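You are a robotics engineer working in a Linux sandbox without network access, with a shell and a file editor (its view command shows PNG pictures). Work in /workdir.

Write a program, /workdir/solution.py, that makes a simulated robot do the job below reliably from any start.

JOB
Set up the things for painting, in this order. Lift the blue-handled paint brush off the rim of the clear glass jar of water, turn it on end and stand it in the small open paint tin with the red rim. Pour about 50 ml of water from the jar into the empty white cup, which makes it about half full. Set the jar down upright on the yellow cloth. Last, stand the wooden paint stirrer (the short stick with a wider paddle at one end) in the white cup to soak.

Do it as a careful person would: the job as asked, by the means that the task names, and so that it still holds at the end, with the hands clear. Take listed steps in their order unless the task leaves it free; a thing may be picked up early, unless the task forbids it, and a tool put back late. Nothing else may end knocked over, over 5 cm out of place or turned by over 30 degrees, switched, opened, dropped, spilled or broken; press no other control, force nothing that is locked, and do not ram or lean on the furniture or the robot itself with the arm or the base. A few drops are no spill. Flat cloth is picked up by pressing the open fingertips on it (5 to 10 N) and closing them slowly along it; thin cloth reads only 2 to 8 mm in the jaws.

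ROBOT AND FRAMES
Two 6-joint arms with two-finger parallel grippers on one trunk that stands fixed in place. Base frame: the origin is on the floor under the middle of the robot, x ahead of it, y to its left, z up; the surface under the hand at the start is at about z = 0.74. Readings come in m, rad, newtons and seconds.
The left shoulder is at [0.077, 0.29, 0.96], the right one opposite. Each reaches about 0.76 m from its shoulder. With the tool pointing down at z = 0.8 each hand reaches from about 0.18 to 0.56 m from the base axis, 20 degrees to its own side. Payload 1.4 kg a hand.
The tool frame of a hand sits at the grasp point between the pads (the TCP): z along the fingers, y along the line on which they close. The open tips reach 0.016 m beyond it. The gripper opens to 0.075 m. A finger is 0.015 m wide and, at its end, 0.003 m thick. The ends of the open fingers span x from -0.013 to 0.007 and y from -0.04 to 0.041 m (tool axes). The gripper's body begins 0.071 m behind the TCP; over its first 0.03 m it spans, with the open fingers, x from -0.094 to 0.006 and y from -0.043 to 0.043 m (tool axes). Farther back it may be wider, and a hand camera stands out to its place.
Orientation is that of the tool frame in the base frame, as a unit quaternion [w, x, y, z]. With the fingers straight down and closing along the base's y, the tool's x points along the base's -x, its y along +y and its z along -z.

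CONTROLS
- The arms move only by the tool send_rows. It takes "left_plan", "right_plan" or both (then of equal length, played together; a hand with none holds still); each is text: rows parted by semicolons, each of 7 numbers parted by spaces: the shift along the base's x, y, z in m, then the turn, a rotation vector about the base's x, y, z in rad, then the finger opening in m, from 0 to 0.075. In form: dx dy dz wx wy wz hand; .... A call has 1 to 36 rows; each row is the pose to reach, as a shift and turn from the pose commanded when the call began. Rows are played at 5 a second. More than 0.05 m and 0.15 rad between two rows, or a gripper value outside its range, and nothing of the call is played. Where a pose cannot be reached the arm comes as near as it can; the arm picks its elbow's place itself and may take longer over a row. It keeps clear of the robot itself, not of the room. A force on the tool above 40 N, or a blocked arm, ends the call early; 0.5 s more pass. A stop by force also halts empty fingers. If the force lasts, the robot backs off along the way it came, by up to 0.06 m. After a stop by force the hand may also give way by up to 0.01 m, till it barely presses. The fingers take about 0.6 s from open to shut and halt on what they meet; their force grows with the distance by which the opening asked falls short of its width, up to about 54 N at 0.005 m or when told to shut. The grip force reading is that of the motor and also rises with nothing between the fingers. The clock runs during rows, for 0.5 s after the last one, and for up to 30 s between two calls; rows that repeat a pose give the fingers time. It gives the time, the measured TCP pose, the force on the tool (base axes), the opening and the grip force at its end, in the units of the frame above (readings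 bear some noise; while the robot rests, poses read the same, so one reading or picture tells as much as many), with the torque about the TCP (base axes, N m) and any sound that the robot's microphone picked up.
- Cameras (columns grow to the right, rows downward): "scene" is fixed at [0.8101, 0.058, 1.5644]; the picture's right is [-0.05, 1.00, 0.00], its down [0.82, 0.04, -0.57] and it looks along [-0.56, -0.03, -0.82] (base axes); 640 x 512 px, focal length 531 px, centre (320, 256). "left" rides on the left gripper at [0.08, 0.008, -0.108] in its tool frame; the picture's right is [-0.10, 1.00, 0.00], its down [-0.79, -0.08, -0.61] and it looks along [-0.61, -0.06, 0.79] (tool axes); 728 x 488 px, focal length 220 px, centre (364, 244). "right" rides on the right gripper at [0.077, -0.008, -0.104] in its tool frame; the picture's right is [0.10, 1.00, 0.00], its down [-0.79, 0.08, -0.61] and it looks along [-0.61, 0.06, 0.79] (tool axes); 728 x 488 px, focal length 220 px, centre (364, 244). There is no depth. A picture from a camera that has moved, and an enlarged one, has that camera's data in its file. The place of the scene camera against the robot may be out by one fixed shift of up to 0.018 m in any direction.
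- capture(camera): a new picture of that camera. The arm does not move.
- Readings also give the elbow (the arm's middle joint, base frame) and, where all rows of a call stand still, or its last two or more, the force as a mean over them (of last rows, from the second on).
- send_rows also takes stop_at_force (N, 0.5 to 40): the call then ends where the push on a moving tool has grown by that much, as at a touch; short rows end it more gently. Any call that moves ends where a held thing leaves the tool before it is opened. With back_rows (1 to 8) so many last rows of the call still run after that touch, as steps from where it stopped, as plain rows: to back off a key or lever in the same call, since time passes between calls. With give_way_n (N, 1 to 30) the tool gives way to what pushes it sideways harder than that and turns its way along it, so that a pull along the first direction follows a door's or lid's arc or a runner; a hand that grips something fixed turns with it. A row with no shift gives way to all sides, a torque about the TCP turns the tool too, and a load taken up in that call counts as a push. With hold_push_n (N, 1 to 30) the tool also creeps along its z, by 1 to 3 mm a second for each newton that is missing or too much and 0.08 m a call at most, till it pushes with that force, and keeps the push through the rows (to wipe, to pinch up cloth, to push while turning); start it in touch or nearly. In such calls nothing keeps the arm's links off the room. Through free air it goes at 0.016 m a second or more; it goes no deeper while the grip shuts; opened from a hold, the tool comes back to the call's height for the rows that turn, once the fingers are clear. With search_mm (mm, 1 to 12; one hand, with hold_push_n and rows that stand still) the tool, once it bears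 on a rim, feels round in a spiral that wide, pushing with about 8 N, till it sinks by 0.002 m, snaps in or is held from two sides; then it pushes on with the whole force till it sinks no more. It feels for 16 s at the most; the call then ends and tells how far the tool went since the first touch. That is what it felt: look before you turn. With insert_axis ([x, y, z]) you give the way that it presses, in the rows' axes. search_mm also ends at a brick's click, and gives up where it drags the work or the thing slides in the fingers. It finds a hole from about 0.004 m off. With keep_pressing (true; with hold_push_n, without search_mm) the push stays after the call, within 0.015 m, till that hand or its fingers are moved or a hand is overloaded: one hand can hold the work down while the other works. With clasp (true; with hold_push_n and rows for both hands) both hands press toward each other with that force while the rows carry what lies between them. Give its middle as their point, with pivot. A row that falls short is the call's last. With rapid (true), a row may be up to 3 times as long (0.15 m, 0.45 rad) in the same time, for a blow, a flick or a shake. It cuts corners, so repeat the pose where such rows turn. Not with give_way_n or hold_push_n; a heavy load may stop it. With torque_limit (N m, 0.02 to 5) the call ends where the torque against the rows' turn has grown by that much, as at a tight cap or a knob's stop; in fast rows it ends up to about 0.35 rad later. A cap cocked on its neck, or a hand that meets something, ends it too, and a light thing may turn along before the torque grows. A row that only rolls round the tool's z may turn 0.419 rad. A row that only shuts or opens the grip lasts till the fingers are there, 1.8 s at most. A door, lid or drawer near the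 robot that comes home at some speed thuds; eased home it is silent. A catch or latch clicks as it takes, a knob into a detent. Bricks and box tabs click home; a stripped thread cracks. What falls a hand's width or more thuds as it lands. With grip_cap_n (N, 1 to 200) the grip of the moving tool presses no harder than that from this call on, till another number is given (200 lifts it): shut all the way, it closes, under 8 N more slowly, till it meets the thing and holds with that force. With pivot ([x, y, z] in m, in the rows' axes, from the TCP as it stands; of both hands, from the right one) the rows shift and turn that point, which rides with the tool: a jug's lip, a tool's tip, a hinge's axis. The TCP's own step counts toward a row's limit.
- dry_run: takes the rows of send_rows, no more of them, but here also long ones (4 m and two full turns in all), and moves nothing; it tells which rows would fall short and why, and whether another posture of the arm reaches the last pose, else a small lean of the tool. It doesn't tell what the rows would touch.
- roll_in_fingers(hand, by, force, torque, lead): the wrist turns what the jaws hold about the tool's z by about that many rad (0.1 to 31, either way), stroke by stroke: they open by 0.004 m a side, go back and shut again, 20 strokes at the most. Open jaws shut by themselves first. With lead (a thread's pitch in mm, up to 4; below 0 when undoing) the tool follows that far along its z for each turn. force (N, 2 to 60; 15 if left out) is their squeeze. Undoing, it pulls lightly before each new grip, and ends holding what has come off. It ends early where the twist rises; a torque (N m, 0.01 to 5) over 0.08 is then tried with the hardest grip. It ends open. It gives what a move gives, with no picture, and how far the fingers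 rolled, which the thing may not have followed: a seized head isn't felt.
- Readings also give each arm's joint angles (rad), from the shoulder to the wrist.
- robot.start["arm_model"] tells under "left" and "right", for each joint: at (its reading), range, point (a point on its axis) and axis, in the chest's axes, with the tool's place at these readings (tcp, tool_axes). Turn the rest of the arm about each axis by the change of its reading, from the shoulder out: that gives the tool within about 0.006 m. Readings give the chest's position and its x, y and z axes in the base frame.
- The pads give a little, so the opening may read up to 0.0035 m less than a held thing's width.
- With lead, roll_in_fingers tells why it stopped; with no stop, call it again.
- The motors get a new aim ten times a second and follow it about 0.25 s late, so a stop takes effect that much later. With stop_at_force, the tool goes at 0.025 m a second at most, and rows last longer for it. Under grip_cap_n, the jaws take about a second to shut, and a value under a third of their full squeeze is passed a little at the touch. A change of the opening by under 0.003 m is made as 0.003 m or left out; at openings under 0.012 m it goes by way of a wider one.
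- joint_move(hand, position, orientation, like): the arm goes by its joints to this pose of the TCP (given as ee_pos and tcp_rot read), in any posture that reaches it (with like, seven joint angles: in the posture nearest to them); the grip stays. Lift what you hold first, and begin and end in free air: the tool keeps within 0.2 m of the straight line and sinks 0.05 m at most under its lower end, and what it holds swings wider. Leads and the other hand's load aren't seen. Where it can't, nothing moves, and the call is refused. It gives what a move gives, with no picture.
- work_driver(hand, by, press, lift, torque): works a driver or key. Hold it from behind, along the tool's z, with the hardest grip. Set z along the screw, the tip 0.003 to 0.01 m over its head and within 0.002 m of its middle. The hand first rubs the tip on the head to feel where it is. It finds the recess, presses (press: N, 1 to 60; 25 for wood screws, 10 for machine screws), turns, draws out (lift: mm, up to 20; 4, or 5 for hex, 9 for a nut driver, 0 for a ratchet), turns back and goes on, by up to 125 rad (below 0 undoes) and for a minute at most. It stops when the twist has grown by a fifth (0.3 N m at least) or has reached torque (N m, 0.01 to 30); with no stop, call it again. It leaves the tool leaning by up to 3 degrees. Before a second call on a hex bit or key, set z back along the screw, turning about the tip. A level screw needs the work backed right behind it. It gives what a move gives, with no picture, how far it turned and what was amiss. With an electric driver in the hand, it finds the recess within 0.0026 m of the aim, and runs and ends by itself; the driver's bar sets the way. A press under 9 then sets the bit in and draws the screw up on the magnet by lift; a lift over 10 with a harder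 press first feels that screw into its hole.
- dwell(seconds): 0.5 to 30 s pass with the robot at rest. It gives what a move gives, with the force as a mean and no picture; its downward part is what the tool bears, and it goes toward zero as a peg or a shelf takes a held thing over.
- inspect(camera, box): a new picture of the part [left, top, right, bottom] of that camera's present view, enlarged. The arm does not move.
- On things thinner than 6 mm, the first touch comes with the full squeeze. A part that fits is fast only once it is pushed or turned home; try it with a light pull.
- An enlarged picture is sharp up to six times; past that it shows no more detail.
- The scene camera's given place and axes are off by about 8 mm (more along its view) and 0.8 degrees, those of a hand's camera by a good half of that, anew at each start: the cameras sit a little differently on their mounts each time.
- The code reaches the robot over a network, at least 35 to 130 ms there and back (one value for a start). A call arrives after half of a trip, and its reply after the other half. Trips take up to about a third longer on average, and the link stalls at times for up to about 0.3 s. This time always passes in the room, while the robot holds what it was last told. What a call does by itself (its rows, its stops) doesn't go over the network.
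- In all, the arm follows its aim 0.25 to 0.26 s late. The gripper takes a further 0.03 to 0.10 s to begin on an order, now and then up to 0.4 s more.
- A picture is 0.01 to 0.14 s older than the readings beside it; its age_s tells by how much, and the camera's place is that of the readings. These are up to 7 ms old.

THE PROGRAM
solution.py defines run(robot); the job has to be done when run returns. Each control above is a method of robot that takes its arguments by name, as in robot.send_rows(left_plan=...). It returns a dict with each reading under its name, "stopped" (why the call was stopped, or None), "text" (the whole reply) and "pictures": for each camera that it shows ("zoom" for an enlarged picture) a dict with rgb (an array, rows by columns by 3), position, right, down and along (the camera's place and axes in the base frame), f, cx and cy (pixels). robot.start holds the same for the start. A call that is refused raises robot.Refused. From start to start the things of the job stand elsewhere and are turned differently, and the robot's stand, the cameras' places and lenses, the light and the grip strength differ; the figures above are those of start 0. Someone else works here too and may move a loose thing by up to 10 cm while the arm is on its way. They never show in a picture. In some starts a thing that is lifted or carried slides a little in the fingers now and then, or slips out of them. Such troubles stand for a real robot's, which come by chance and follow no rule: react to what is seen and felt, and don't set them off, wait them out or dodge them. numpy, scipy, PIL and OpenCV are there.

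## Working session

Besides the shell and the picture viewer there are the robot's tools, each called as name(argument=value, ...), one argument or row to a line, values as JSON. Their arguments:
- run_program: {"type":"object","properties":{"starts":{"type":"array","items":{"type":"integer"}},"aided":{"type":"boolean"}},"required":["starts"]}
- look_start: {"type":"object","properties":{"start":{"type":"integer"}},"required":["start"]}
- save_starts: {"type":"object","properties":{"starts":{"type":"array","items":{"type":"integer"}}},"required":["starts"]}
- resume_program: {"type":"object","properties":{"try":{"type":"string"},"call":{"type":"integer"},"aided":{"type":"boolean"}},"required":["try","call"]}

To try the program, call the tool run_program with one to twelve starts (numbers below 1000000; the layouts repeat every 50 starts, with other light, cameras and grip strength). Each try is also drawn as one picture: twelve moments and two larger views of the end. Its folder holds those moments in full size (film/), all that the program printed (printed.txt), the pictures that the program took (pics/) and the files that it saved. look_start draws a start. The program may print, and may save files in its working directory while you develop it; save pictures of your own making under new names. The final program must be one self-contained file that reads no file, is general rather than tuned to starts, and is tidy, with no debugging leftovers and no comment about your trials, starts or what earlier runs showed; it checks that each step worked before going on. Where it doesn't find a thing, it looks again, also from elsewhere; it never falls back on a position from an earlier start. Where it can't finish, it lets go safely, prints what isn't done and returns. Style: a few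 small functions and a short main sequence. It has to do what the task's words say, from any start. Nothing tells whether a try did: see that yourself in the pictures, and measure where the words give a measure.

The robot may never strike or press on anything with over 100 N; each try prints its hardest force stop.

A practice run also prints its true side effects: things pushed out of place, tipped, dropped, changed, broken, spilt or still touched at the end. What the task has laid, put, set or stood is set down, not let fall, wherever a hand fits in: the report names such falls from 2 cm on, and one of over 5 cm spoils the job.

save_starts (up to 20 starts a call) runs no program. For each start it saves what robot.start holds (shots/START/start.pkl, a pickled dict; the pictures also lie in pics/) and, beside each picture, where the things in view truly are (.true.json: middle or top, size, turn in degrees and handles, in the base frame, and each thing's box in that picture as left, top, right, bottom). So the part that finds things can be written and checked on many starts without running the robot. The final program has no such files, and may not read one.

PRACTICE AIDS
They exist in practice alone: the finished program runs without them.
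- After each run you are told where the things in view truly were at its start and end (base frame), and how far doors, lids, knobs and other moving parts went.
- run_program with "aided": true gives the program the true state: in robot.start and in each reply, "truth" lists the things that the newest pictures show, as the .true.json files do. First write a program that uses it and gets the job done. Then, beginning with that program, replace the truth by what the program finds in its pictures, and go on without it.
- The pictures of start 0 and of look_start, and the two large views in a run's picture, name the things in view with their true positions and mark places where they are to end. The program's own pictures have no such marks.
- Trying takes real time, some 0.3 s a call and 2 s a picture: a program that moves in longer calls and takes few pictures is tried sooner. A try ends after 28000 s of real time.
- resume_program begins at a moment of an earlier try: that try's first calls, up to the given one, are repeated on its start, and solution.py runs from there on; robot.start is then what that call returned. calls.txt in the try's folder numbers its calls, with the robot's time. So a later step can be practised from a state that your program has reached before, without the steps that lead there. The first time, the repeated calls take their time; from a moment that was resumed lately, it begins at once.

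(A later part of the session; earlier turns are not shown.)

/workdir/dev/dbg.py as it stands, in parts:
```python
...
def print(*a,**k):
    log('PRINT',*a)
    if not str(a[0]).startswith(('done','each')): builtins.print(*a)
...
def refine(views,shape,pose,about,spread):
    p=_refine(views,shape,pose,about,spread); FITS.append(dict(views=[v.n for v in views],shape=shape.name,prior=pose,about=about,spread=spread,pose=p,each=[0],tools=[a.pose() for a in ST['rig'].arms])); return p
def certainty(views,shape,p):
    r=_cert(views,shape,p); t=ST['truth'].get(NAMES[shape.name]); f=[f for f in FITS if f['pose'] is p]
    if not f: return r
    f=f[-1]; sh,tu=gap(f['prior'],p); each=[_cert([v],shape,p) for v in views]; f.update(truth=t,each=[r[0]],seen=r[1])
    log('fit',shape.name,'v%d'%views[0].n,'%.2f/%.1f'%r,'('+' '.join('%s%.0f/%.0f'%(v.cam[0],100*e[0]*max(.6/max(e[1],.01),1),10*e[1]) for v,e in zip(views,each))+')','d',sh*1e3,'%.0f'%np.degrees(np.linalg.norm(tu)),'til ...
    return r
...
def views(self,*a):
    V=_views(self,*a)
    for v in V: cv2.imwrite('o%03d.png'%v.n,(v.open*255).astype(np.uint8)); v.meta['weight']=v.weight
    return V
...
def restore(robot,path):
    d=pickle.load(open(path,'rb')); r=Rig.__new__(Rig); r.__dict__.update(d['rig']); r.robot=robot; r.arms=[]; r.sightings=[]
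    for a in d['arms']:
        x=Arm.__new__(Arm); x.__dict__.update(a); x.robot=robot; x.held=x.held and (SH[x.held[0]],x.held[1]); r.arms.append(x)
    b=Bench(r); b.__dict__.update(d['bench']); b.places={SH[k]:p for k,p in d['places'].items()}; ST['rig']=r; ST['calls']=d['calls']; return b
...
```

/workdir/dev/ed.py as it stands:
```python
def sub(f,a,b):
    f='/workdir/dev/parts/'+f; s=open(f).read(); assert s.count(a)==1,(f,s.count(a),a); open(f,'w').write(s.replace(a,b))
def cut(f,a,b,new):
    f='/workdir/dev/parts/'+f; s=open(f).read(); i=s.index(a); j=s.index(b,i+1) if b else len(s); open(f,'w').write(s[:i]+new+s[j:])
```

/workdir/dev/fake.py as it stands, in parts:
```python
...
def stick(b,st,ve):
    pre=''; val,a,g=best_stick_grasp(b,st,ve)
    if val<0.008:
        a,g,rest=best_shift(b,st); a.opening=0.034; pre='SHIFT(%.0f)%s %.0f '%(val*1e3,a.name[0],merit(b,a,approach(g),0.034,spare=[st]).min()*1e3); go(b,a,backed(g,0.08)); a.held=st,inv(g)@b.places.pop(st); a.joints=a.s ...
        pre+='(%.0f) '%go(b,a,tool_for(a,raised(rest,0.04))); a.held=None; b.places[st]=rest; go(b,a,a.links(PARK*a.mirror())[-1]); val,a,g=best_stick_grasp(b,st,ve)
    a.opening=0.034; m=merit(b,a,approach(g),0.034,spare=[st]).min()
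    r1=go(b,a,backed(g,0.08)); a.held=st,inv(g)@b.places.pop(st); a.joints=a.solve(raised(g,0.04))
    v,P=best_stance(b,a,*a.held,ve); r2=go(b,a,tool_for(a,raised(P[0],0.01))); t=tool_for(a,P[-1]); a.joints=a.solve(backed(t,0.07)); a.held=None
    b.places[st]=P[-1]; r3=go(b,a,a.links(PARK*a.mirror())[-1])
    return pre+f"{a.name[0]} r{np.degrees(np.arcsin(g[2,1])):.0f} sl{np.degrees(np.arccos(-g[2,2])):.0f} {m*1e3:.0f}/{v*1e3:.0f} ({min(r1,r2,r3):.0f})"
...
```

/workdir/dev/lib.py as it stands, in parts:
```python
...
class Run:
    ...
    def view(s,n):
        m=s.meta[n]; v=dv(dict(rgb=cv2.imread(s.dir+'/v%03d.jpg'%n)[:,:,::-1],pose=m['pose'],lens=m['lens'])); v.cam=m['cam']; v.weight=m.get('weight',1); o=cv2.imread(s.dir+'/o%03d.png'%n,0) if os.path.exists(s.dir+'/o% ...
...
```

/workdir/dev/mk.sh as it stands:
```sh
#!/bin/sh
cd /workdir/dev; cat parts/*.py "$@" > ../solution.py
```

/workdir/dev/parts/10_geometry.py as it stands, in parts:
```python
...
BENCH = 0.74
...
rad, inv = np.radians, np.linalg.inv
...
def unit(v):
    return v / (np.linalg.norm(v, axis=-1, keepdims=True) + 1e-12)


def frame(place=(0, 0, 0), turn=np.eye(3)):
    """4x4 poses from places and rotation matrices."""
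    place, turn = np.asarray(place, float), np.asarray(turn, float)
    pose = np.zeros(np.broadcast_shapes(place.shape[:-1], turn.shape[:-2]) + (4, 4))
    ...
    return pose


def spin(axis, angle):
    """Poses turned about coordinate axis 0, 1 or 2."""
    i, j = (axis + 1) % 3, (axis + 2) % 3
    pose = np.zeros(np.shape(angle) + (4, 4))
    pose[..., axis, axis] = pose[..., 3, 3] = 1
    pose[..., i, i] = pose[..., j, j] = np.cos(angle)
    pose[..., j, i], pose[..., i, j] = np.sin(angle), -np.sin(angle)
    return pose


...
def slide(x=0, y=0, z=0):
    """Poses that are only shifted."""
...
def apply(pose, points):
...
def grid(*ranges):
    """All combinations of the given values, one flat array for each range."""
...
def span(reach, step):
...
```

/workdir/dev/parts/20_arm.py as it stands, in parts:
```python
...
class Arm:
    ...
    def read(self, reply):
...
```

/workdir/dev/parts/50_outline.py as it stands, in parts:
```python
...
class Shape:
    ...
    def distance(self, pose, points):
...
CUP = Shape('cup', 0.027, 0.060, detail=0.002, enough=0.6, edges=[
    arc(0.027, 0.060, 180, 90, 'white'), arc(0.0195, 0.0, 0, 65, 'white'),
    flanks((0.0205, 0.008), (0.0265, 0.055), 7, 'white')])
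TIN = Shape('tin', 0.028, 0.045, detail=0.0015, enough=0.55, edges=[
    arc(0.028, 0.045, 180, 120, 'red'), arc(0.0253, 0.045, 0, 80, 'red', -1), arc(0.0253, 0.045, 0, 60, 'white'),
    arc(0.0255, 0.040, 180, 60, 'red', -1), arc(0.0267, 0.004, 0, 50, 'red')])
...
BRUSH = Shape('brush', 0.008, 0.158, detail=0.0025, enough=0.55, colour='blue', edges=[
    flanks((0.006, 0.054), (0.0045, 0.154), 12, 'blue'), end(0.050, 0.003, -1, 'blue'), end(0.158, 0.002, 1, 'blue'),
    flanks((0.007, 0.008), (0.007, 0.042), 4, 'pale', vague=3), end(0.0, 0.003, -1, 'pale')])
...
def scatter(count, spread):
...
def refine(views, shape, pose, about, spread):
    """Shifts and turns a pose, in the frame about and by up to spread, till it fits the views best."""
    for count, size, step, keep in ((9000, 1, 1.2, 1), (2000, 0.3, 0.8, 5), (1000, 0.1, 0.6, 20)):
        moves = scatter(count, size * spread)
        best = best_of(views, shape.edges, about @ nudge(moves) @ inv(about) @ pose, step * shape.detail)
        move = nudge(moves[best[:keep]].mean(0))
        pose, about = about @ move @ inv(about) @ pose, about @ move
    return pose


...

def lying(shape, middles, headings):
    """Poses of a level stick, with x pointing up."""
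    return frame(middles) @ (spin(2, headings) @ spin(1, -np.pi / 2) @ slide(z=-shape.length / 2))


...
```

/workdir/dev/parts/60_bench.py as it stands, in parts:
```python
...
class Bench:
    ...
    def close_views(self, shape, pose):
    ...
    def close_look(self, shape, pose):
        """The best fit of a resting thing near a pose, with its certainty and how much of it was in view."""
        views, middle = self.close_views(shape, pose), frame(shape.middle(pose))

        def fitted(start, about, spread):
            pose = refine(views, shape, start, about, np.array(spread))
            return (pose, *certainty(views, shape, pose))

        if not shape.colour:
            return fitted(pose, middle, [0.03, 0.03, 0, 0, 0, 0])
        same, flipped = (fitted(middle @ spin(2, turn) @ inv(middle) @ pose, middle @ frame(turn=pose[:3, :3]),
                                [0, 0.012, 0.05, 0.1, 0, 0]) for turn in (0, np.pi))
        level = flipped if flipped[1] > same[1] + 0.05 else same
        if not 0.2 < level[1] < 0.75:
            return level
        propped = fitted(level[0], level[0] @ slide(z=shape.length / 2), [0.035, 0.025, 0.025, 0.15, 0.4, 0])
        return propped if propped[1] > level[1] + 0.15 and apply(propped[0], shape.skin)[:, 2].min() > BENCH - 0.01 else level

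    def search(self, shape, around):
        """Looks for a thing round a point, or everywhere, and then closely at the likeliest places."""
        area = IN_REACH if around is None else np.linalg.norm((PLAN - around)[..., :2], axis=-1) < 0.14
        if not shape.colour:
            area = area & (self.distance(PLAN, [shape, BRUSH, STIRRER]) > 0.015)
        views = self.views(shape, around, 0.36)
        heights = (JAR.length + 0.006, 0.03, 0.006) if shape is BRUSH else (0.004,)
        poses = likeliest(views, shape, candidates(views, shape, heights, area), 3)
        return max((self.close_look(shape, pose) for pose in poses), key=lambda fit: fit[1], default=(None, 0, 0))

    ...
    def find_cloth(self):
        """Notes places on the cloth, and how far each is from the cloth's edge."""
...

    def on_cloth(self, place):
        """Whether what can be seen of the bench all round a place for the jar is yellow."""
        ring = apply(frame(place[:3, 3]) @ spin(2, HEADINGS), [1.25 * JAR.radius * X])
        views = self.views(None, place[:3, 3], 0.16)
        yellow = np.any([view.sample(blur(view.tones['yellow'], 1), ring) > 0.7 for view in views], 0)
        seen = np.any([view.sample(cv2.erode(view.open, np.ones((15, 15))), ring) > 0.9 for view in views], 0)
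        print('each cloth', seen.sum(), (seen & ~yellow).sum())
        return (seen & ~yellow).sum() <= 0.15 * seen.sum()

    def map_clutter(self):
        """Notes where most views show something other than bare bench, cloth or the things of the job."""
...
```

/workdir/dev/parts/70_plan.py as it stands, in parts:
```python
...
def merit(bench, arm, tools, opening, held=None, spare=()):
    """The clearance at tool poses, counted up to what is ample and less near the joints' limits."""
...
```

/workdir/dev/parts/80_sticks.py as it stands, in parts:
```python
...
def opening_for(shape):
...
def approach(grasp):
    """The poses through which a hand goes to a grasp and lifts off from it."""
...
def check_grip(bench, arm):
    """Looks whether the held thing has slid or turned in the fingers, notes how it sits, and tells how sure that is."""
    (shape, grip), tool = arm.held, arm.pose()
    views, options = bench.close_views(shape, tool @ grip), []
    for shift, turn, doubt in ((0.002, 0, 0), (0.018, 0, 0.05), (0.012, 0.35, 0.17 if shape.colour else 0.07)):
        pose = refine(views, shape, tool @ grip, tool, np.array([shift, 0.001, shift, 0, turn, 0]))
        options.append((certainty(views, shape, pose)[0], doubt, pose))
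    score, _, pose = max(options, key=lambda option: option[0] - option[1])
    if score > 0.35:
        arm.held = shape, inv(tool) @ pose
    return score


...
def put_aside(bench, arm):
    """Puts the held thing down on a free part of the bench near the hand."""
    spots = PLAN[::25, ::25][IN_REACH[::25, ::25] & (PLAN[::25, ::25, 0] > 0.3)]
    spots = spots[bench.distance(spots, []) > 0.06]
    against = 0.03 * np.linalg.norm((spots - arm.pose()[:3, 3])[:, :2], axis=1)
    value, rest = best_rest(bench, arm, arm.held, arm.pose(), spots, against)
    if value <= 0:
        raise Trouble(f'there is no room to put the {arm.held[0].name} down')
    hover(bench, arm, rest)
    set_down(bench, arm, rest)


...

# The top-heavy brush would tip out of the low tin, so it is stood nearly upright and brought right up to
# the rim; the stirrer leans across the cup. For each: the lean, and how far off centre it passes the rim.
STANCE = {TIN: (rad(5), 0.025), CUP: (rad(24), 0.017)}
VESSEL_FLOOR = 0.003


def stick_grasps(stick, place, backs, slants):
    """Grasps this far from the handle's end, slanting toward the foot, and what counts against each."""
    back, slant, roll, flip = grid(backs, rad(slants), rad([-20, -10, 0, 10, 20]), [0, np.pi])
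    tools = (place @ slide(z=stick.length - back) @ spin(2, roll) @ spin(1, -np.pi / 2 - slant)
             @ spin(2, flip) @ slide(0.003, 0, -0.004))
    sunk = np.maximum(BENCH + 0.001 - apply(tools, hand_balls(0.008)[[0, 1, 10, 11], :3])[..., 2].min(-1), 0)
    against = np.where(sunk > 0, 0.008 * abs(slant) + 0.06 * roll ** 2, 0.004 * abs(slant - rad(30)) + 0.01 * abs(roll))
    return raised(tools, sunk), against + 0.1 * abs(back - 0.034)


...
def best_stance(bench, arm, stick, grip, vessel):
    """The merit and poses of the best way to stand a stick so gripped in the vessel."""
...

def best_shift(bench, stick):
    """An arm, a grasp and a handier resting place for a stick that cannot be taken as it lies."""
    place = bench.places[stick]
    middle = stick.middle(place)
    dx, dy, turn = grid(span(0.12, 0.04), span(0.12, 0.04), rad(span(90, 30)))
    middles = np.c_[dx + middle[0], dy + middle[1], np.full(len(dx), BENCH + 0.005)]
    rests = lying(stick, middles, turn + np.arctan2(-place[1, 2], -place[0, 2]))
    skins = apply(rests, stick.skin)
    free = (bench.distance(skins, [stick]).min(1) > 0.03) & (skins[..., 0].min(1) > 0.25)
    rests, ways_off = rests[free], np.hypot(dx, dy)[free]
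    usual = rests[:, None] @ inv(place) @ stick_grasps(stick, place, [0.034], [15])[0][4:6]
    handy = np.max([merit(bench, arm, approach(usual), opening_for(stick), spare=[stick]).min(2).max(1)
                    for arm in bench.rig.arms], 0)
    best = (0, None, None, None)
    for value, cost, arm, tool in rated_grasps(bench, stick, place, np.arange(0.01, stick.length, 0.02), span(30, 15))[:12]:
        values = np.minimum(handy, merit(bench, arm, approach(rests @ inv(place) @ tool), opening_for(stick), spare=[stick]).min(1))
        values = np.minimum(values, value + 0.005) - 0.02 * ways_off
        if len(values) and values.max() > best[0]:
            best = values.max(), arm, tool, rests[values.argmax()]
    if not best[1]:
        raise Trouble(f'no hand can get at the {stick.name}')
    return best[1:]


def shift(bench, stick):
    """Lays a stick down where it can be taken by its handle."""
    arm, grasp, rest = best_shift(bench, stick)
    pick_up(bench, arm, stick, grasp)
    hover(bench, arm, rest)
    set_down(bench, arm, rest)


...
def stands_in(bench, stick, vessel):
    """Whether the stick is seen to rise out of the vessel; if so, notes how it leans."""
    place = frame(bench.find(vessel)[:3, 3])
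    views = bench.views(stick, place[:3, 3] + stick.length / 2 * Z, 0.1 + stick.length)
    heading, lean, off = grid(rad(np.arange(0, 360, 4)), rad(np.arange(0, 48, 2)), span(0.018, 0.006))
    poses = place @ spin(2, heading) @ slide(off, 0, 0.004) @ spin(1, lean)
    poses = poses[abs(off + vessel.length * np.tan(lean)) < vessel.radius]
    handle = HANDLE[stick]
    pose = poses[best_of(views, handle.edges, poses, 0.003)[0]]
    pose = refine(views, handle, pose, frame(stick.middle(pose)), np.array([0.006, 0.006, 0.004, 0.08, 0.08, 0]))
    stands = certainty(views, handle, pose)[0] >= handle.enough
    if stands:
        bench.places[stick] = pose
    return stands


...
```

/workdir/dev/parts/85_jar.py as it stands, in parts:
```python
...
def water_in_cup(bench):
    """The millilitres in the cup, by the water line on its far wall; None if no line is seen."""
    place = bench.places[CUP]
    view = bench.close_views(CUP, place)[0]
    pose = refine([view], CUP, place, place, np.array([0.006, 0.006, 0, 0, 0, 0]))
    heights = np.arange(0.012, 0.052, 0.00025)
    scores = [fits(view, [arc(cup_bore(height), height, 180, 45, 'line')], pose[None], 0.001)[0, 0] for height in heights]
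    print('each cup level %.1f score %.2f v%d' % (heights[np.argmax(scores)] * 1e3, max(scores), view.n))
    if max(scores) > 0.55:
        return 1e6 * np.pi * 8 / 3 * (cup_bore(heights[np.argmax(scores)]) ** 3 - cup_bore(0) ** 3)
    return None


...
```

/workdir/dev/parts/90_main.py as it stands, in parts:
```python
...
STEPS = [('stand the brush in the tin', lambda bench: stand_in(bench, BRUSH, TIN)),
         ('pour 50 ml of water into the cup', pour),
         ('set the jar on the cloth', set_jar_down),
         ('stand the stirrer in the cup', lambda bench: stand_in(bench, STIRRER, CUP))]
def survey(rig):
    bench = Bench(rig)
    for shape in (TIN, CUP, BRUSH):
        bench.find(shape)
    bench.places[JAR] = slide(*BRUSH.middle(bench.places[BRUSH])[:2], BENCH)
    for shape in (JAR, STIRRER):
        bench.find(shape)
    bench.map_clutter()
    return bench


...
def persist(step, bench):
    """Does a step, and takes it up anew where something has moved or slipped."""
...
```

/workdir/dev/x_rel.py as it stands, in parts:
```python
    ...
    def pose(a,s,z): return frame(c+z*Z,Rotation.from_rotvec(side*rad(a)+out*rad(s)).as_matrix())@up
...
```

```bash
cd /workdir/dev; cp -r parts parts_bak3; cat > w18.py <<'E'
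exec(open('/workdir/dev/lib.py').read())
def prop(views,shape,pose):
    middle,axis=shape.middle(pose),pose[:3,2]
    normal=unit(np.cross(axis,views[0].eye-middle))
    about=frame(middle,np.stack([np.cross(normal,axis),normal,axis],1))
    p=refine(views,shape,pose,about,np.array([0.05,0.002,0.045,0.03,0.6,0]))
    p=refine(views,shape,p,p@slide(z=shape.length/2),np.array([0.006,0.006,0.01,0.08,0.08,0]))
    return p
for name in sys.argv[1:]:
    R=Run(name); groups={}
    for f in R.fits:
        if f['shape']=='brush' and f.get('truth') and abs(f['spread'][2]-0.05)<1e-6: groups.setdefault(tuple(f['views']),[]).append(f)
    old={tuple(f['views']):f for f in R.fits if f['shape']=='brush' and abs(f['spread'][4]-0.4)<1e-6}
    for ns,F in groups.items():
        f=max(F,key=lambda f:f['each'][0])
        if f['each'][0]>0.75 or f['each'][0]<0.2: continue
        V=[R.view(n) for n in ns]; t=time.time(); p=prop(V,BRUSH,f['pose']); c=certainty(V,BRUSH,p)[0]; T=f['truth']
        print(ns,'level %.2f'%f['each'][0],'old %.2f'%old[ns]['each'][0],'new %.2f'%c,[int(100*certainty([v],BRUSH,p)[0]) for v in V],'err',np.round((BRUSH.middle(p)-T['centre'])*1e3),'pitch %.0f'%np.degrees(np.arcsin(p[2,2])),T['tilt'],'low %.3f'%apply(p,BRUSH.skin)[:,2].min(),'%.1fs'%(time.time()-t))
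E
python3 w18.py 027_start70 026_start62
```

```text
(51, 52, 53) level 0.51 old 0.53 new 0.60 [84, 14, 8] err [-30.   6. -30.] pitch -6 15 low 0.788 1.0s
(100, 101) level 0.56 old 0.58 new 0.87 [88, 82] err [-4.  4.  2.] pitch -26 23 low 0.738 0.7s
(102, 103, 104) level 0.54 old 0.59 new 0.75 [77, 54, 65] err [ -7. -39. -21.] pitch 25 23 low 0.717 1.0s
(105, 106, 107) level 0.49 old 0.57 new 0.82 [81, 81, 83] err [-6.  5.  0.] pitch -23 23 low 0.741 1.0s
(108, 109, 110) level 0.36 old 0.52 new 0.77 [84, 60, 67] err [-4.  5.  2.] pitch -27 23 low 0.737 1.0s
(114, 115, 116) level 0.36 old 0.51 new 0.75 [83, 55, 68] err [-4.  4.  3.] pitch -28 23 low 0.736 1.0s
(120, 121, 122) level 0.54 old 0.78 new 0.76 [80, 54, 52] err [ -7. -40. -19.] pitch 25 23 low 0.719 1.0s
(123, 124, 125) level 0.53 old 0.56 new 0.74 [82, 69, 63] err [-4.  4.  2.] pitch -25 23 low 0.740 1.0s
(126, 127, 128) level 0.36 old 0.66 new 0.77 [85, 62, 62] err [-4.  5.  3.] pitch -27 23 low 0.737 1.0s
(129, 130, 131) level 0.51 old 0.54 new 0.81 [75, 51, 54] err [ -6. -38. -20.] pitch 27 23 low 0.715 1.0s
(135, 136, 137) level 0.51 old 0.53 new 0.81 [75, 50, 54] err [ -7. -38. -20.] pitch 27 23 low 0.715 1.0s
(141, 142, 143) level 0.50 old 0.53 new 0.85 [81, 84, 58] err [-4.  5.  3.] pitch -25 23 low 0.740 0.7s
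(144, 145, 146) level 0.46 old 0.71 new 0.82 [81, 74, 59] err [-4.  5.  2.] pitch -25 23 low 0.740 0.7s
(147, 148, 149) level 0.50 old 0.63 new 0.82 [81, 68, 57] err [-4.  5.  3.] pitch -27 23 low 0.739 0.7s
(52, 53, 54) level 0.51 old 0.55 new 0.55 [78, 11, 4] err [-50. -18. -51.] pitch -9 15 low 0.764 0.7s
(76, 77, 78) level 0.73 old 0.77 new 0.77 [83, 70, 73] err [-4. -2. -0.] pitch -3 15 low 0.822 0.7s
(111, 112, 113) level 0.65 old 0.77 new 0.88 [96, 80, 65] err [-6. -1. -2.] pitch -21 21 low 0.738 0.7s
(114, 115, 116) level 0.60 old 0.65 new 0.79 [82, 79, 65] err [-6. -1. -1.] pitch -22 21 low 0.738 0.7s
(117, 118, 119) level 0.45 old 0.55 new 0.57 [83, 1, 10] err [28. -7. 43.] pitch -27 21 low 0.775 0.9s
(120, 121, 122) level 0.47 old 0.56 new 0.87 [97, 83, 62] err [-4. -1. -1.] pitch -20 21 low 0.739 1.0s
(126, 127, 128) level 0.47 old 0.55 new 0.87 [97, 83, 63] err [-4. -1. -1.] pitch -21 21 low 0.739 0.9s
(132, 133, 134) level 0.55 old 0.84 new 0.56 [26, 95, 28] err [  6.  -7. -22.] pitch -2 21 low 0.742 1.0s
(135, 136, 137) level 0.55 old 0.83 new 0.55 [24, 96, 29] err [  6.  -7. -23.] pitch -2 21 low 0.742 1.0s
(138, 139, 140) level 0.48 old 0.56 new 0.88 [97, 85, 62] err [-5. -2. -1.] pitch -20 21 low 0.739 1.0s
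(144, 145, 146) level 0.74 old 0.73 new 0.74 [79, 71, 62] err [-4. -1. -1.] pitch -21 21 low 0.740 1.1s
```

```bash
cd /workdir/dev; python3 - <<'E'
from ed import *
sub('50_outline.py','''def lying(shape, middles, headings):''','''def propped(views, shape, pose):
    """Fits a stick anew, at any slope, within the plane in which the view that shows it best sees it."""
    eye = max(views, key=lambda view: certainty([view], shape, pose)[0]).eye
    middle = shape.middle(pose)
    pose = refine(views, shape, pose, pointing(middle, pose[:3, 2], eye - middle), [0.05, 0.002, 0.045, 0.03, 0.6, 0])
    pose = refine(views, shape, pose, pose @ slide(z=shape.length / 2), [0.006, 0.006, 0.01, 0.08, 0.08, 0])
    return pointing(pose[:3, 3], pose[:3, 2], Z)


def lying(shape, middles, headings):''')
sub('50_outline.py','moves = scatter(count, size * spread)','moves = size * scatter(count, spread)')
sub('10_geometry.py','''def spin(axis, angle):''','''def pointing(place, z, toward):
    """A pose with the given z axis, and its x axis as near to a direction as can be."""
    y = unit(np.cross(z, toward))
    return frame(place, np.stack([np.cross(y, z), y, z], 1))


def spin(axis, angle):''')
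cut('60_bench.py','        views, middle = self.close_views(shape, pose), frame(shape.middle(pose))','    def search(self','''        views, middle = self.close_views(shape, pose), pose @ slide(z=shape.length / 2)

        def rated(fit):
            return (fit, *certainty(views, shape, fit))

        def plausible(fit):
            witnesses = sum(certainty([view], shape, fit)[0] > 0.4 for view in views)
            return witnesses > 1 and apply(fit, shape.skin)[:, 2].min() > BENCH - 0.01

        if not shape.colour:
            return rated(refine(views, shape, pose, middle, [0.03, 0.03, 0, 0, 0, 0]))
        same, flipped = (rated(refine(views, shape, middle @ spin(0, turn) @ inv(middle) @ pose, middle,
                                      [0, 0.012, 0.05, 0.1, 0, 0])) for turn in (0, np.pi))
        best = flipped if flipped[1] > same[1] + 0.05 else same
        if 0.2 < best[1] < 0.75:
            slanted = [rated(fit) for fit in (propped(views, shape, fit[0]) for fit in (same, flipped)) if plausible(fit)]
            best = max([best] + [fit for fit in slanted if fit[1] > best[1] + 0.12], key=lambda fit: fit[1])
        return best

''')
sub('60_bench.py','''    def on_cloth(self, place):''','''    def from_cloth(self, points):
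        spots, insets = self.cloth
        return (np.linalg.norm((points[..., None, :] - spots)[..., :2], axis=-1) - insets).min(-1)

    def on_cloth(self, place):''')
sub('90_main.py','    bench.map_clutter()\n','    bench.map_clutter()\n    bench.find_cloth()\n')
sub('80_sticks.py','spots = spots[bench.distance(spots, []) > 0.06]','spots = spots[np.minimum(bench.distance(spots, []), bench.from_cloth(spots)) > 0.06]')
sub('80_sticks.py','np.array([shift, 0.001, shift, 0, turn, 0])','[shift, 0.001, shift, 0, turn, 0]')
sub('80_sticks.py','np.array([0.006, 0.006, 0.004, 0.08, 0.08, 0])','[0.006, 0.006, 0.004, 0.08, 0.08, 0]')
sub('85_jar.py','np.array([0.006, 0.006, 0, 0, 0, 0])','[0.006, 0.006, 0, 0, 0, 0]')
cut('80_sticks.py','# The top-heavy brush','VESSEL_FLOOR = ','''# The top-heavy brush would tip out of the low tin if it leant over, so it is stood upright on its end, right
# by the wall; the stirrer leans across the cup. For each: the lean, and how far off centre it passes the rim.
STANCE = {TIN: (rad(0.5), 0.022), CUP: (rad(24), 0.017)}
''')
sub('80_sticks.py','def stick_grasps(stick, place, backs, slants):','def stick_grasps(stick, place, backs, slants, rolls=(-20, -10, 0, 10, 20)):')
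sub('80_sticks.py','rad([-20, -10, 0, 10, 20])','rad(rolls)')
cut('80_sticks.py','def best_shift(bench, stick):','    best = (0, None, None, None)','''def handiness(bench, stick, vessel, rests):
    """How well a stick could be picked up from each of these level poses and stood in the vessel."""
    grasps = inv(rests[0]) @ stick_grasps(stick, rests[0], [0.034], [10, 30], [0])[0]
    return np.max([np.minimum(merit(bench, arm, approach(rests @ grasp), opening_for(stick), spare=[stick]).min(1),
                              best_stance(bench, arm, stick, inv(grasp), vessel)[0])
                   for arm in bench.rig.arms for grasp in grasps], 0)


def best_shift(bench, stick, vessel):
    """An arm, a grasp and a handier resting place for a stick that cannot be taken as it lies."""
    place = bench.places[stick]
    middle = stick.middle(place)
    dx, dy, turn = grid(span(0.16, 0.04), span(0.2, 0.04), rad(span(90, 30)))
    middles = np.c_[dx + middle[0], dy + middle[1], np.full(len(dx), BENCH + 0.005)]
    rests = lying(stick, middles, turn + np.arctan2(-place[1, 2], -place[0, 2]))
    skins = apply(rests, stick.skin)
    free = np.min([bench.distance(skins, [stick]), bench.from_cloth(skins), skins[..., 0] - 0.22], (0, 2)) > 0.03
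    handy = np.where(free, handiness(bench, stick, vessel, rests), -1)
    rests, ways_off, handy = rests[handy > 0], np.hypot(dx, dy)[handy > 0], handy[handy > 0]
''')
sub('80_sticks.py','''def shift(bench, stick):
    """Lays a stick down where it can be taken by its handle."""
    arm, grasp, rest = best_shift(bench, stick)''','''def shift(bench, stick, vessel):
    """Lays a stick down where it can be taken by its handle."""
    arm, grasp, rest = best_shift(bench, stick, vessel)''')
sub('80_sticks.py','        shift(bench, stick)\n','        shift(bench, stick, vessel)\n')
E
sed -i 's/best_shift(b,st)/best_shift(b,st,ve)/' fake.py; time python3 fake.py 'range(0,20)' > f0.txt & python3 fake.py 'range(20,40)' > f1.txt; wait; cat f0.txt f1.txt | cut -c1-190
```

```text
0 l r0 sl30 22/23 (28) | r dn37 hd30,330,0 25/25/25 (13) | r r-0 sl0 21/22 (27) | SHIFT(6)r 22 (30) l r0 sl10 14/12 (23) 8s
1 l r0 sl20 23/25 (28) | r dn45 hd90,315,0 20/20/17 (13) | r r-0 sl0 21/22 (27) | r r-0 sl0 21/22 (27) 7s
2 l r0 sl20 23/22 (28) | r dn55 hd90,315,0 25/22/25 (13) | SHIFT(7)r 20 (22) r r-0 sl0 21/22 (27) | r r-0 sl0 21/24 (27) 6s
3 l r0 sl20 23/25 (27) | r dn45 hd-15,315,0 25/23/21 (13) | SHIFT(4)r 19 (42) l r0 sl10 21/23 (27) | l r10 sl14 19/17 (27) 10s
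4 l r0 sl30 22/19 (26) | r dn37 hd45,315,0 25/25/16 (13) | r r-0 sl0 21/22 (27) | r r0 sl10 21/21 (27) 7s
5 l r0 sl20 23/24 (28) | r dn45 hd75,315,0 22/25/25 (13) | r r-0 sl10 21/21 (27) | r r-0 sl0 21/22 (27) 6s
6 l r0 sl20 23/25 (28) | r dn45 hd15,315,0 25/20/21 (13) | r r-0 sl0 21/22 (27) | r r20 sl20 17/7 (27) 6s
7 l r0 sl20 23/23 (28) | r dn37 hd45,315,0 25/25/25 (13) | r r-0 sl0 21/22 (27) | r r-0 sl0 21/22 (27) 6s
8 l r0 sl20 23/25 (28) | l dn31 hd-15,45,0 13/17/13 (13) | r r0 sl10 21/22 (27) | r r-0 sl0 21/22 (27) 4s
9 l r0 sl30 22/25 (28) | r dn37 hd45,105,0 25/24/16 (13) | r r0 sl10 21/22 (27) | r r-0 sl0 21/22 (27) 6s
10 l r0 sl20 23/25 (28) | r dn37 hd45,315,0 25/25/25 (13) | r r-0 sl10 21/19 (27) | r r0 sl10 21/23 (27) 6s
11 l r0 sl30 22/25 (28) | r dn37 hd45,315,0 25/24/25 (13) | r r0 sl10 21/23 (27) | r r-0 sl10 21/24 (27) 4s
12 l r0 sl20 23/22 (22) | r dn45 hd-15,315,0 25/23/21 (13) | r r-0 sl0 21/22 (27) | r r-0 sl0 21/22 (27) 5s
13 l r0 sl20 23/24 (28) | l dn45 hd-75,45,-30 25/10/25 (13) | r r-0 sl0 21/22 (27) | r r0 sl10 21/23 (27) 5s
14 l r0 sl20 23/20 (28) | r dn37 hd45,300,0 25/24/25 (13) | r r-0 sl0 21/22 (27) | r r0 sl10 21/22 (27) 4s
15 l r0 sl20 23/23 (28) | l dn45 hd30,45,-30 17/10/25 (13) | r r-0 sl10 21/24 (27) | r r0 sl10 21/23 (27) 4s
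16 l r0 sl20 23/25 (28) | l dn45 hd30,45,0 15/19/25 (13) | r r0 sl10 21/23 (27) | l r0 sl10 21/20 (27) 5s
17 l r0 sl20 23/24 (28) | r dn37 hd45,300,0 25/25/25 (13) | r r-0 sl0 21/22 (27) | r r-0 sl0 21/22 (27) 4s
18 l r0 sl30 22/25 (28) | r dn37 hd45,315,0 25/25/25 (13) | r r-0 sl0 21/22 (27) | r r-0 sl0 21/22 (27) 5s
19 l r0 sl30 22/25 (28) | l dn45 hd-15,45,0 25/20/25 (13) | r r-0 sl0 21/22 (27) | r r0 sl10 21/23 (27) 5s
20 l r0 sl20 23/23 (28) | r dn55 hd105,315,0 25/24/25 (13) | r r0 sl10 21/21 (9) | SHIFT(-17)r 21 (9) r r-0 sl0 21/22 (27) 7s
21 l r0 sl20 23/25 (28) | r dn37 hd60,330,0 25/25/25 (13) | r r-0 sl0 21/21 (27) | r r0 sl10 21/23 (27) 5s
22 l r0 sl30 22/25 (28) | r dn37 hd60,75,0 25/25/25 (13) | r r-20 sl20 15/11 (27) | r r10 sl14 19/15 (27) 4s
23 l r0 sl10 24/25 (28) | l dn37 hd-30,45,0 25/18/25 (13) | r r-0 sl0 21/22 (27) | r r0 sl10 21/22 (27) 5s
24 l r0 sl30 22/19 (21) | r dn37 hd45,90,0 25/25/25 (13) | SHIFT(2)r 19 (22) l r0 sl20 20/21 (23) | r r10 sl10 18/21 (24) 8s
25 l r0 sl20 23/24 (28) | l dn45 hd45,45,-30 24/10/25 (13) | r r0 sl10 21/23 (27) | r r-0 sl0 21/22 (27) 4s
26 l r0 sl20 23/24 (26) | r dn37 hd15,105,0 25/22/25 (13) | r r0 sl10 21/21 (27) | r r-0 sl0 21/22 (27) 6s
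27 l r0 sl20 23/25 (28) | l dn37 hd0,30,0 25/22/25 (13) | r r-0 sl0 21/22 (27) | r r-0 sl0 21/24 (27) 5s
28 l r0 sl30 22/25 (28) | r dn37 hd45,315,0 25/25/25 (13) | r r-0 sl10 16/14 (27) | r r0 sl10 21/23 (27) 4s
29 l r0 sl20 23/24 (26) | r dn31 hd30,300,0 13/11/13 (13) | r r10 sl14 19/15 (27) | r r10 sl10 19/22 (27) 3s
30 l r0 sl20 23/22 (28) | r dn31 hd45,315,0 13/19/8 (13) | r r-0 sl10 21/21 (27) | r r0 sl0 18/8 (27) 4s
31 l r0 sl20 23/25 (26) | l dn37 hd-75,30,0 25/25/25 (13) | l r10 sl14 18/7 (23) | r r-0 sl0 21/22 (27) 5s
32 l r0 sl20 23/21 (28) | r dn37 hd45,315,0 25/25/25 (13) | r r-0 sl0 21/22 (27) | r r-10 sl10 19/21 (27) 5s
33 l r0 sl20 23/25 (28) | l dn55 hd30,45,0 25/17/25 (13) | r r-0 sl0 21/22 (27) | r r0 sl10 21/21 (27) 5s
34 l r0 sl10 24/25 (28) | l dn45 hd30,240,30 25/10/25 (13) | r r0 sl10 21/23 (27) | l r0 sl20 20/14 (24) 4s
35 l r0 sl20 23/25 (28) | l dn45 hd15,30,-30 25/10/25 (13) | r r0 sl10 21/16 (27) | r r-0 sl0 21/22 (27) 4s
36 l r0 sl30 22/25 (28) | r dn37 hd60,90,0 25/25/25 (13) | SHIFT(-1)r 19 (17) r r-0 sl0 19/21 (27) | r r0 sl10 19/24 (17) 7s
37 l r0 sl20 23/23 (28) | r dn31 hd30,105,-30 13/9/13 (13) | r r-10 sl14 17/16 (18) | r r10 sl10 19/23 (27) 5s
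38 l r0 sl20 23/25 (28) | r dn37 hd30,315,0 25/23/25 (13) | r r0 sl10 21/18 (27) | r r-10 sl10 19/21 (27) 5s
39 l r0 sl20 23/20 (28) | r dn45 hd75,315,0 21/20/20 (13) | r r0 sl10 21/22 (27) | r r-0 sl10 21/23 (27) 5s
real	1m52.936s
user	1m51.552s
sys	0m0.859s
```

```bash
cd /workdir/dev; cat > x_go.py <<'E'


def experiment(robot):
    b=restore(robot,'/workdir/runs/027_start70/ck106.pkl'); ST['calls']=130
    for a in b.rig.arms: a.read(robot.start); a.held=None; a.opening=a.width
    b.find_cloth(); persist(STEPS[0][1],b); print('ok')
    robot.dwell(seconds=20); stands_in(b,BRUSH,TIN)
E
./mk.sh dbg.py x_go.py
```

```text
(no output)
```

resume_program(
  try="027_start70",
  call=130,
  aided=true,
)

```text
start 70: the program ran to its end; ended at 397 s after 218 calls; force stops 0; side effects: none; picture: runs/031_start70/film.png
truly, at the start (base frame, m): paint brush middle [0.356, 0.021, 0.83], turned -90.0 degrees; paint pot middle [0.322, 0.175, 0.763], turned -33.0 degrees; water jar middle [0.355, 0.02, 0.782], turned -90.0 degrees; mixing cup middle [0.374, -0.061, 0.77], turned 81.0 degrees; yellow duster middle [0.573, 0.056, 0.74], its own corners [[0.473, 0.16, 0.741], [0.467, -0.038, 0.741], [0.666, -0.044, 0.742], [0.672, 0.153, 0.741]], 100% lying open; paint stirrer middle [0.214, -0.222, 0.744], turned 151.0 degrees; model skip middle [0.48, -0.095, 0.763], turned 0.0 degrees; model timber middle [0.535, -0.238, 0.747], turned -85.0 degrees; model timber middle [0.56, -0.175, 0.747], turned -104.0 degrees; spare wheel middle [0.47, -0.345, 0.751], turned -90.0 degrees; spare floor panel middle [0.495, 0.35, 0.744], turned -90.0 degrees; model timber middle [0.55, -0.26, 0.747], turned -86.0 degrees; cup of nuts middle [0.605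, -0.085, 0.77], turned -90.0 degrees; model pallet middle [0.575, -0.355, 0.745], turned -99.0 degrees
truly, at the end (base frame, m): paint brush middle [0.321, 0.155, 0.823], turned 151.0 degrees; paint pot middle [0.321, 0.168, 0.763], turned -29.0 degrees; water jar middle [0.355, 0.02, 0.782], turned -90.0 degrees; mixing cup middle [0.374, -0.061, 0.77], turned 81.0 degrees; yellow duster middle [0.573, 0.056, 0.74], its own corners [[0.473, 0.16, 0.741], [0.467, -0.038, 0.741], [0.666, -0.044, 0.742], [0.672, 0.153, 0.741]], 100% lying open; paint stirrer middle [0.214, -0.222, 0.744], turned 151.0 degrees; stray screw middle [0.43, 0.255, 0.742], turned -35.0 degrees; far cab door middle [0.349, -0.645, 0.899], turned to 0.0 degrees (shut 0.0, open 80.0); spare wheel middle [0.47, -0.345, 0.751], turned -90.0 degrees; spare floor panel middle [0.495, 0.35, 0.744], turned -90.0 degrees; stray screw middle [0.432, -0.157, 0.742], turned -106.0 degrees; green battery middle [0.48, -0.45, 0.75], turned -86.0 degrees; model timber middle [0.535, -0.238, 0.747], turned -85.0 degrees
truly, parts that move: far cab door turns from 0 (shut) to 80 (open) degrees: 0 at the start, 0 to 0 on the way, 0 at the end
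the brush is not where it was; trying again
the brush is not where it was; trying again
the brush is not where it was; trying again
the brush is not where it was; trying again
the brush is not where it was; trying again
the brush is not where it was; trying again
the brush has not stayed in the tin; trying again
ok
```

```bash
cd /workdir/runs; cut -c1-175 031_start70/log.txt | grep -v "fit tin" | head -60; echo ...;  cut -c1-175 031_start70/log.txt | tail -42
```

```text
0 fit brush v5 0.49/2.0 (s69/10 l1/10) d [-10.3 -0.4 10.4] 8 tilt 52 err [16.6 30.3 28.4] 23 0.738
0 fit brush v12 0.49/2.3 (s70/8 l13/10 r5/5) d [8.7 -9.4 0. ] 4 tilt 90 err [-10.5 10.9 -5. ] 23 0.738
0 fit brush v12 0.41/2.2 (s66/7 l3/10 r3/5) d [ 8.5 -41.5 0. ] 3 tilt 90 err [-1.5 -18.1 -5. ] 23 0.738
0 fit brush v12 0.70/0.8 (s70/8) d [8.7 -9.4 0. ] 4 tilt 90 err [-10.5 10.9 -5. ] 23 0.738
0 fit brush v13 0.13/1.0 (l13/10) d [8.7 -9.4 0. ] 4 tilt 90 err [-10.5 10.9 -5. ] 23 0.738
0 fit brush v14 0.04/0.5 (r5/5) d [8.7 -9.4 0. ] 4 tilt 90 err [-10.5 10.9 -5. ] 23 0.738
0 fit brush v12 0.66/0.7 (s66/7) d [ 8.5 -41.5 0. ] 3 tilt 90 err [-1.5 -18.1 -5. ] 23 0.738
0 fit brush v13 0.03/1.0 (l3/10) d [ 8.5 -41.5 0. ] 3 tilt 90 err [-1.5 -18.1 -5. ] 23 0.738
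0 fit brush v14 0.03/0.5 (r3/5) d [ 8.5 -41.5 0. ] 3 tilt 90 err [-1.5 -18.1 -5. ] 23 0.738
0 fit brush v15 0.57/1.6 (s86/6 l1/10) d [5.1 -4.2 0. ] 1 tilt 90 err [-36.8 32.4 -29. ] 23 0.738
0 fit brush v15 0.55/1.5 (s89/5 l2/10) d [12.6 -50.6 0. ] 4 tilt 90 err [-22.6 -11.7 -29. ] 23 0.738
0 fit brush v15 0.86/0.6 (s86/6) d [5.1 -4.2 0. ] 1 tilt 90 err [-36.8 32.4 -29. ] 23 0.738
0 fit brush v16 0.01/1.0 (l1/10) d [5.1 -4.2 0. ] 1 tilt 90 err [-36.8 32.4 -29. ] 23 0.738
0 fit brush v15 0.71/0.5 (s89/5) d [12.6 -50.6 0. ] 4 tilt 90 err [-22.6 -11.7 -29. ] 23 0.738
0 fit brush v16 0.02/1.0 (l2/10) d [12.6 -50.6 0. ] 4 tilt 90 err [-22.6 -11.7 -29. ] 23 0.738
0 fit brush v17 0.42/2.8 (s64/10 l3/10 r2/8) d [3.2 -2.6 -0. ] 1 tilt 90 err [42.1 -10.9 56. ] 23 0.738
0 fit brush v17 0.38/3.0 (s58/10 l1/10 r6/10) d [10.5 -26.9 0. ] 0 tilt 90 err [50. -35. 56.] 23 0.738
0 fit brush v17 0.64/1.0 (s64/10) d [3.2 -2.6 -0. ] 1 tilt 90 err [42.1 -10.9 56. ] 23 0.738
0 fit brush v18 0.03/1.0 (l3/10) d [3.2 -2.6 -0. ] 1 tilt 90 err [42.1 -10.9 56. ] 23 0.738
0 fit brush v19 0.02/0.8 (r2/8) d [3.2 -2.6 -0. ] 1 tilt 90 err [42.1 -10.9 56. ] 23 0.738
0 fit brush v17 0.58/1.0 (s58/10) d [10.5 -26.9 0. ] 0 tilt 90 err [50. -35. 56.] 23 0.738
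0 fit brush v18 0.01/1.0 (l1/10) d [10.5 -26.9 0. ] 0 tilt 90 err [50. -35. 56.] 23 0.738
0 fit brush v19 0.06/1.0 (r6/10) d [10.5 -26.9 0. ] 0 tilt 90 err [50. -35. 56.] 23 0.738
0 best_stick_grasp #150 ((-0.037), 'right', ([54.7, 50.7, 81.5, 36.5, -8. , -35. ])) (0s)
202 travel #151 ('right', ([62.3, 25.9, 110.4, 14. , 7.7, -26.1])) (24s)
202 fit brush v20 0.81/2.5 (s81/8 l81/7 r81/10) d [0.6 0.9 0.5] 0 tilt 117 err [-4. 4.7 2.4] 23 0.738
202 fit brush v20 0.84/2.2 (s87/5 l56/10 r92/7) d [-1.7 -43.7 -21.9] 0 tilt 63 err [-5.3 -39.9 -19.9] 23 0.738
205 reach #155 (np.True_, 'right', ([0.1, -0.2, -0.7]), 'w34.2', ([-2.5, -3.1, 0.7])) (7s)
205 fit brush v23 0.82/2.2 (s81/8 l95/5 r82/10) d [0. 0.7 0.4] 0 tilt 117 err [-4.2 5.4 2.7] 23 0.738
205 fit brush v23 0.90/1.7 (s86/5 l95/4 r91/7) d [-1.6 -43.7 -21.9] 0 tilt 63 err [-5.5 -39. -19.5] 23 0.738
205 PRINT the brush is not where it was; trying again
205 fit brush v29 0.83/1.8 (s87/5 l95/4 r79/8) d [-0. -0.1 -0. ] 0 tilt 63 err [-5.5 -39. -19.5] 23 0.738
205 fit brush v29 0.82/2.3 (s81/8 l92/5 r81/10) d [0.9 44.1 22.1] 0 tilt 117 err [-4.3 5.2 2.6] 23 0.738
205 best_stick_grasp #164 ((0.021), 'right', ([56.4, 54.3, 71.2, 42.9, -7.6, -32.9])) (0s)
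210 travel #165 ('right', ([54.9, 44. , 71.6, 52.9, -7.8, -34.1])) (9s)
210 fit brush v32 0.79/2.3 (s89/5 l52/10 r81/8) d [-2.4 -1.2 -0.6] 1 tilt 63 err [-6.4 -40.3 -20.2] 23 0.738
210 fit brush v32 0.82/2.3 (s81/8 l74/8 r84/8) d [3.3 43.1 21.6] 1 tilt 117 err [-4.2 4.2 2.1] 23 0.738
213 reach #169 (np.True_, 'right', ([0.1, -0.8, -1.1]), 'w34.2', ([-0.6, 0.8, 2. ])) (5s)
213 fit brush v35 0.78/2.2 (s91/5 l49/10 r78/7) d [-1.3 0.4 0.2] 1 tilt 63 err [-6.7 -39.9 -20. ] 23 0.738
213 fit brush v35 0.83/2.3 (s81/7 l73/8 r87/8) d [2.1 44.7 22.4] 0 tilt 117 err [-4.5 4.4 2.2] 23 0.738
213 PRINT the brush is not where it was; trying again
213 fit brush v41 0.77/2.4 (s79/8 l75/7 r75/9) d [0.2 -0.1 -0. ] 0 tilt 117 err [-4.4 4.4 2.2] 23 0.738
213 fit brush v41 0.82/2.1 (s92/5 l48/10 r91/6) d [-3.4 -44.1 -22.1] 1 tilt 63 err [-6.7 -39.7 -19.9] 23 0.738
213 best_stick_grasp #178 ((0.02), 'right', ([56.1, 54.6, 70.7, 43.4, -8. , -31.3])) (0s)
217 travel #179 ('right', ([54.4, 44.6, 71.5, 53.4, -8.4, -32.8])) (7s)
217 fit brush v44 0.79/2.3 (s89/5 l53/10 r82/7) d [1.9 -0.6 -0.3] 1 tilt 63 err [-6.2 -40.2 -20.1] 23 0.738
217 fit brush v44 0.83/2.3 (s81/8 l79/8 r86/8) d [1.3 43.9 22. ] 1 tilt 117 err [-4.1 4.1 2.1] 23 0.738
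221 reach #185 (np.True_, 'right', ([-1.4, -1.2, 1.5]), 'w34.2', ([5. , 8.5, -0.9])) (12s)
221 fit brush v47 0.77/2.1 (s89/4 l51/10 r79/7) d [-0.9 -0.3 -0.2] 0 tilt 63 err [-6.5 -40.6 -20.3] 23 0.738
221 fit brush v47 0.83/2.2 (s81/7 l75/8 r87/8) d [2.5 44. 22. ] 1 tilt 117 err [-4.4 3.8 1.9] 23 0.738
221 PRINT the brush is not where it was; trying again
221 fit brush v53 0.78/2.3 (s80/7 l76/7 r77/9) d [-0.5 0.1 0. ] 0 tilt 117 err [-4.6 3.9 1.9] 23 0.738
221 fit brush v53 0.83/2.1 (s92/4 l51/10 r92/6) d [-3.2 -44.4 -22.2] 0 tilt 63 err [-7.1 -40.6 -20.3] 23 0.738
221 best_stick_grasp #194 ((-0.037), 'right', ([54.6, 50.8, 81.2, 36.8, -8.3, -33.4])) (0s)
227 travel #195 ('right', ([62.3, 26.2, 109.1, 15.1, 8.5, -23.9])) (12s)
227 fit brush v56 0.80/2.6 (s81/8 l76/8 r79/10) d [-1. -0. -0.] 1 tilt 117 err [-4. 3.8 1.9] 23 0.738
227 fit brush v56 0.84/2.2 (s85/5 l58/9 r92/7) d [ 1.3 -43. -21.5] 1 tilt 63 err [-5.3 -39. -19.5] 23 0.738
230 reach #199 (np.True_, 'right', ([-1.1, 0.5, -1.4]), 'w34.2', ([-0.3, -0.1, 0.9])) (6s)
230 fit brush v59 0.82/2.2 (s81/8 l95/5 r82/10) d [-0.5 1.3 0.7] 0 tilt 117 err [-4.1 5.1 2.6] 23 0.738
230 fit brush v59 0.89/1.7 (s86/5 l91/5 r92/7) d [-0.6 -43.1 -21.5] 0 tilt 63 err [-5.2 -39.2 -19.6] 23 0.738
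...
313 fit brush v125 0.66/2.0 (s85/10 l5/10) d [-0.6 -1.5 0. ] 0 tilt 90 err [12.1 -7.4 23. ] 90 0.736
313 fit brush v125 0.66/1.7 (s83/9 l1/8) d [-20.4 -45.1 0. ] 0 tilt 90 err [-7.4 -51.1 23. ] 90 0.736
313 fit brush v125 0.85/1.0 (s85/10) d [-0.6 -1.5 0. ] 0 tilt 90 err [12.1 -7.4 23. ] 90 0.736
313 fit brush v126 0.05/1.0 (l5/10) d [-0.6 -1.5 0. ] 0 tilt 90 err [12.1 -7.4 23. ] 90 0.736
313 fit brush v125 0.83/0.9 (s83/9) d [-20.4 -45.1 0. ] 0 tilt 90 err [-7.4 -51.1 23. ] 90 0.736
313 fit brush v126 0.01/0.8 (l1/8) d [-20.4 -45.1 0. ] 0 tilt 90 err [-7.4 -51.1 23. ] 90 0.736
313 best_stick_grasp #300 ((0.021), 'left', ([-14.8, 22.9, 132.8, 16.1, -19.6, -77.5])) (0s)
326 travel #301 ('left', ([-20. , 10.3, 127.2, 35.6, -19.7, -82.4])) (6s)
326 fit brush v127 0.81/1.9 (s85/10 l76/9) d [-0.4 -0. 0. ] 1 tilt 90 err [-4.3 5.7 -1. ] 90 0.736
326 fit brush v127 0.82/1.5 (s75/8 l89/7) d [-16.5 -40.4 0. ] 1 tilt 90 err [-23.5 -33.2 -1. ] 90 0.736
329 reach #304 (np.True_, 'left', ([1.9, 0.1, 0.4]), 'w34.2', ([-0.6, -1. , 2. ])) (2s)
329 fit brush v129 0.79/1.9 (s85/10 l72/9) d [0. 0.1 0. ] 0 tilt 90 err [-4.8 6. -1. ] 90 0.736
329 fit brush v129 0.81/1.4 (s78/8 l85/6) d [-19.9 -41.4 0. ] 1 tilt 90 err [-24.9 -35.4 -1. ] 90 0.736
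331 reach #307 (np.True_, 'left', ([-0.5, 0.8, -0.1]), 'w34.2', ([-0.2, -0.7, 1.8])) (3s)
333 grip #308 w20.2 (2s)
335 touch_down #311 (True, ([353.6, 244.4, 756.7]), ([-2.8, 0.1, 8.8])) (5s)
338 grip #313 w8.5 (3s)
340 CHECKPOINT holding brush 314 249MB
340 pick_up #314 None (31s)
346 travel #315 ('left', ([11.8, 19.6, 129.4, 55.7, 65.8, -60.4])) (11s)
346 fit brush v131 0.74/1.2 (s67/9 l90/3) d [0.8 -1.9 2.2] 0 tilt 1 err [-3.9 1.8 0.1] 90 0.815
346 fit brush v131 0.74/1.1 (s65/8 l96/3) d [0.6 -0.9 5.6] 0 tilt 1 err [-4.1 2.8 3.5] 90 0.815
346 fit brush v131 0.74/1.2 (s66/9 l98/3) d [0.8 6. -0.9] 5 tilt 6 err [-3.9 3.1 -3.4] 90 0.815
346 fit tin v133 0.96/1.1 (s98/10 l68/1) d [1.1 0. 0. ] 0 tilt 0 err [-3.7 3.8 -0.5] 0 0.74
351 reach #322 (np.True_, 'left', ([2.1, 1.2, -0.4]), 'w8.5', ([0.4, -0.1, -0.6])) (5s)
351 fit brush v135 0.72/1.1 (s63/8 l95/3) d [0.6 0.4 2.2] 0 tilt 1 err [-3.8 1.8 2.6] 90 0.805
351 fit brush v135 0.72/1.1 (s63/8 l96/3) d [0.6 1.1 2.9] 0 tilt 1 err [-3.8 2.4 3.3] 90 0.805
351 fit brush v135 0.72/1.2 (s65/9 l94/3) d [0.9 7.6 -2.6] 4 tilt 5 err [-3.4 3. -2.4] 90 0.805
351 fit tin v137 0.97/1.0 (s98/9 l81/1) d [-0.8 0.1 0. ] 0 tilt 0 err [-4.5 3.9 -0.5] 0 0.74
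354 reach #327 (np.True_, 'left', ([1.8, 0.7, -0.4]), 'w8.5', ([-0.2, -0.5, 2.2])) (3s)
361 touch_down #333 (True, ([317. , 153.8, 746.5]), ([-1.1, -0.3, 3.2])) (38s)
363 touch_down #335 (True, ([318. , 151.8, 746.2]), ([-1.5, 0.6, 4.6])) (18s)
364 grip #336 w16.5 (8s)
366 grip #337 w33.5 (3s)
374 fit tin v139 0.95/1.6 (s95/7 l94/8) d [0.2 -3.8 0. ] 0 tilt 0 err [-4.3 4.1 -0.5] 0 0.74
374 fit brush v141 0.99/2.0 (s99/10 l99/10) d [6.7 -4.1 4.2] 1 tilt 1 err [-2. 2.6 4.2] 90 0.744
374 CHECKPOINT step 343 249MB
374 persist #343 None (784s)
374 PRINT ok
396 fit tin v143 0.97/1.7 (s98/8 l94/9) d [-1. 0.2 0. ] 0 tilt 0 err [-5.3 4.3 -0.5] 0 0.74
396 fit brush v145 0.99/2.0 (s99/10 l99/10) d [7.9 -5.8 3.6] 3 tilt 3 err [-1.2 2. 3.5] 90 0.744
396 end 1042s 249MB
```

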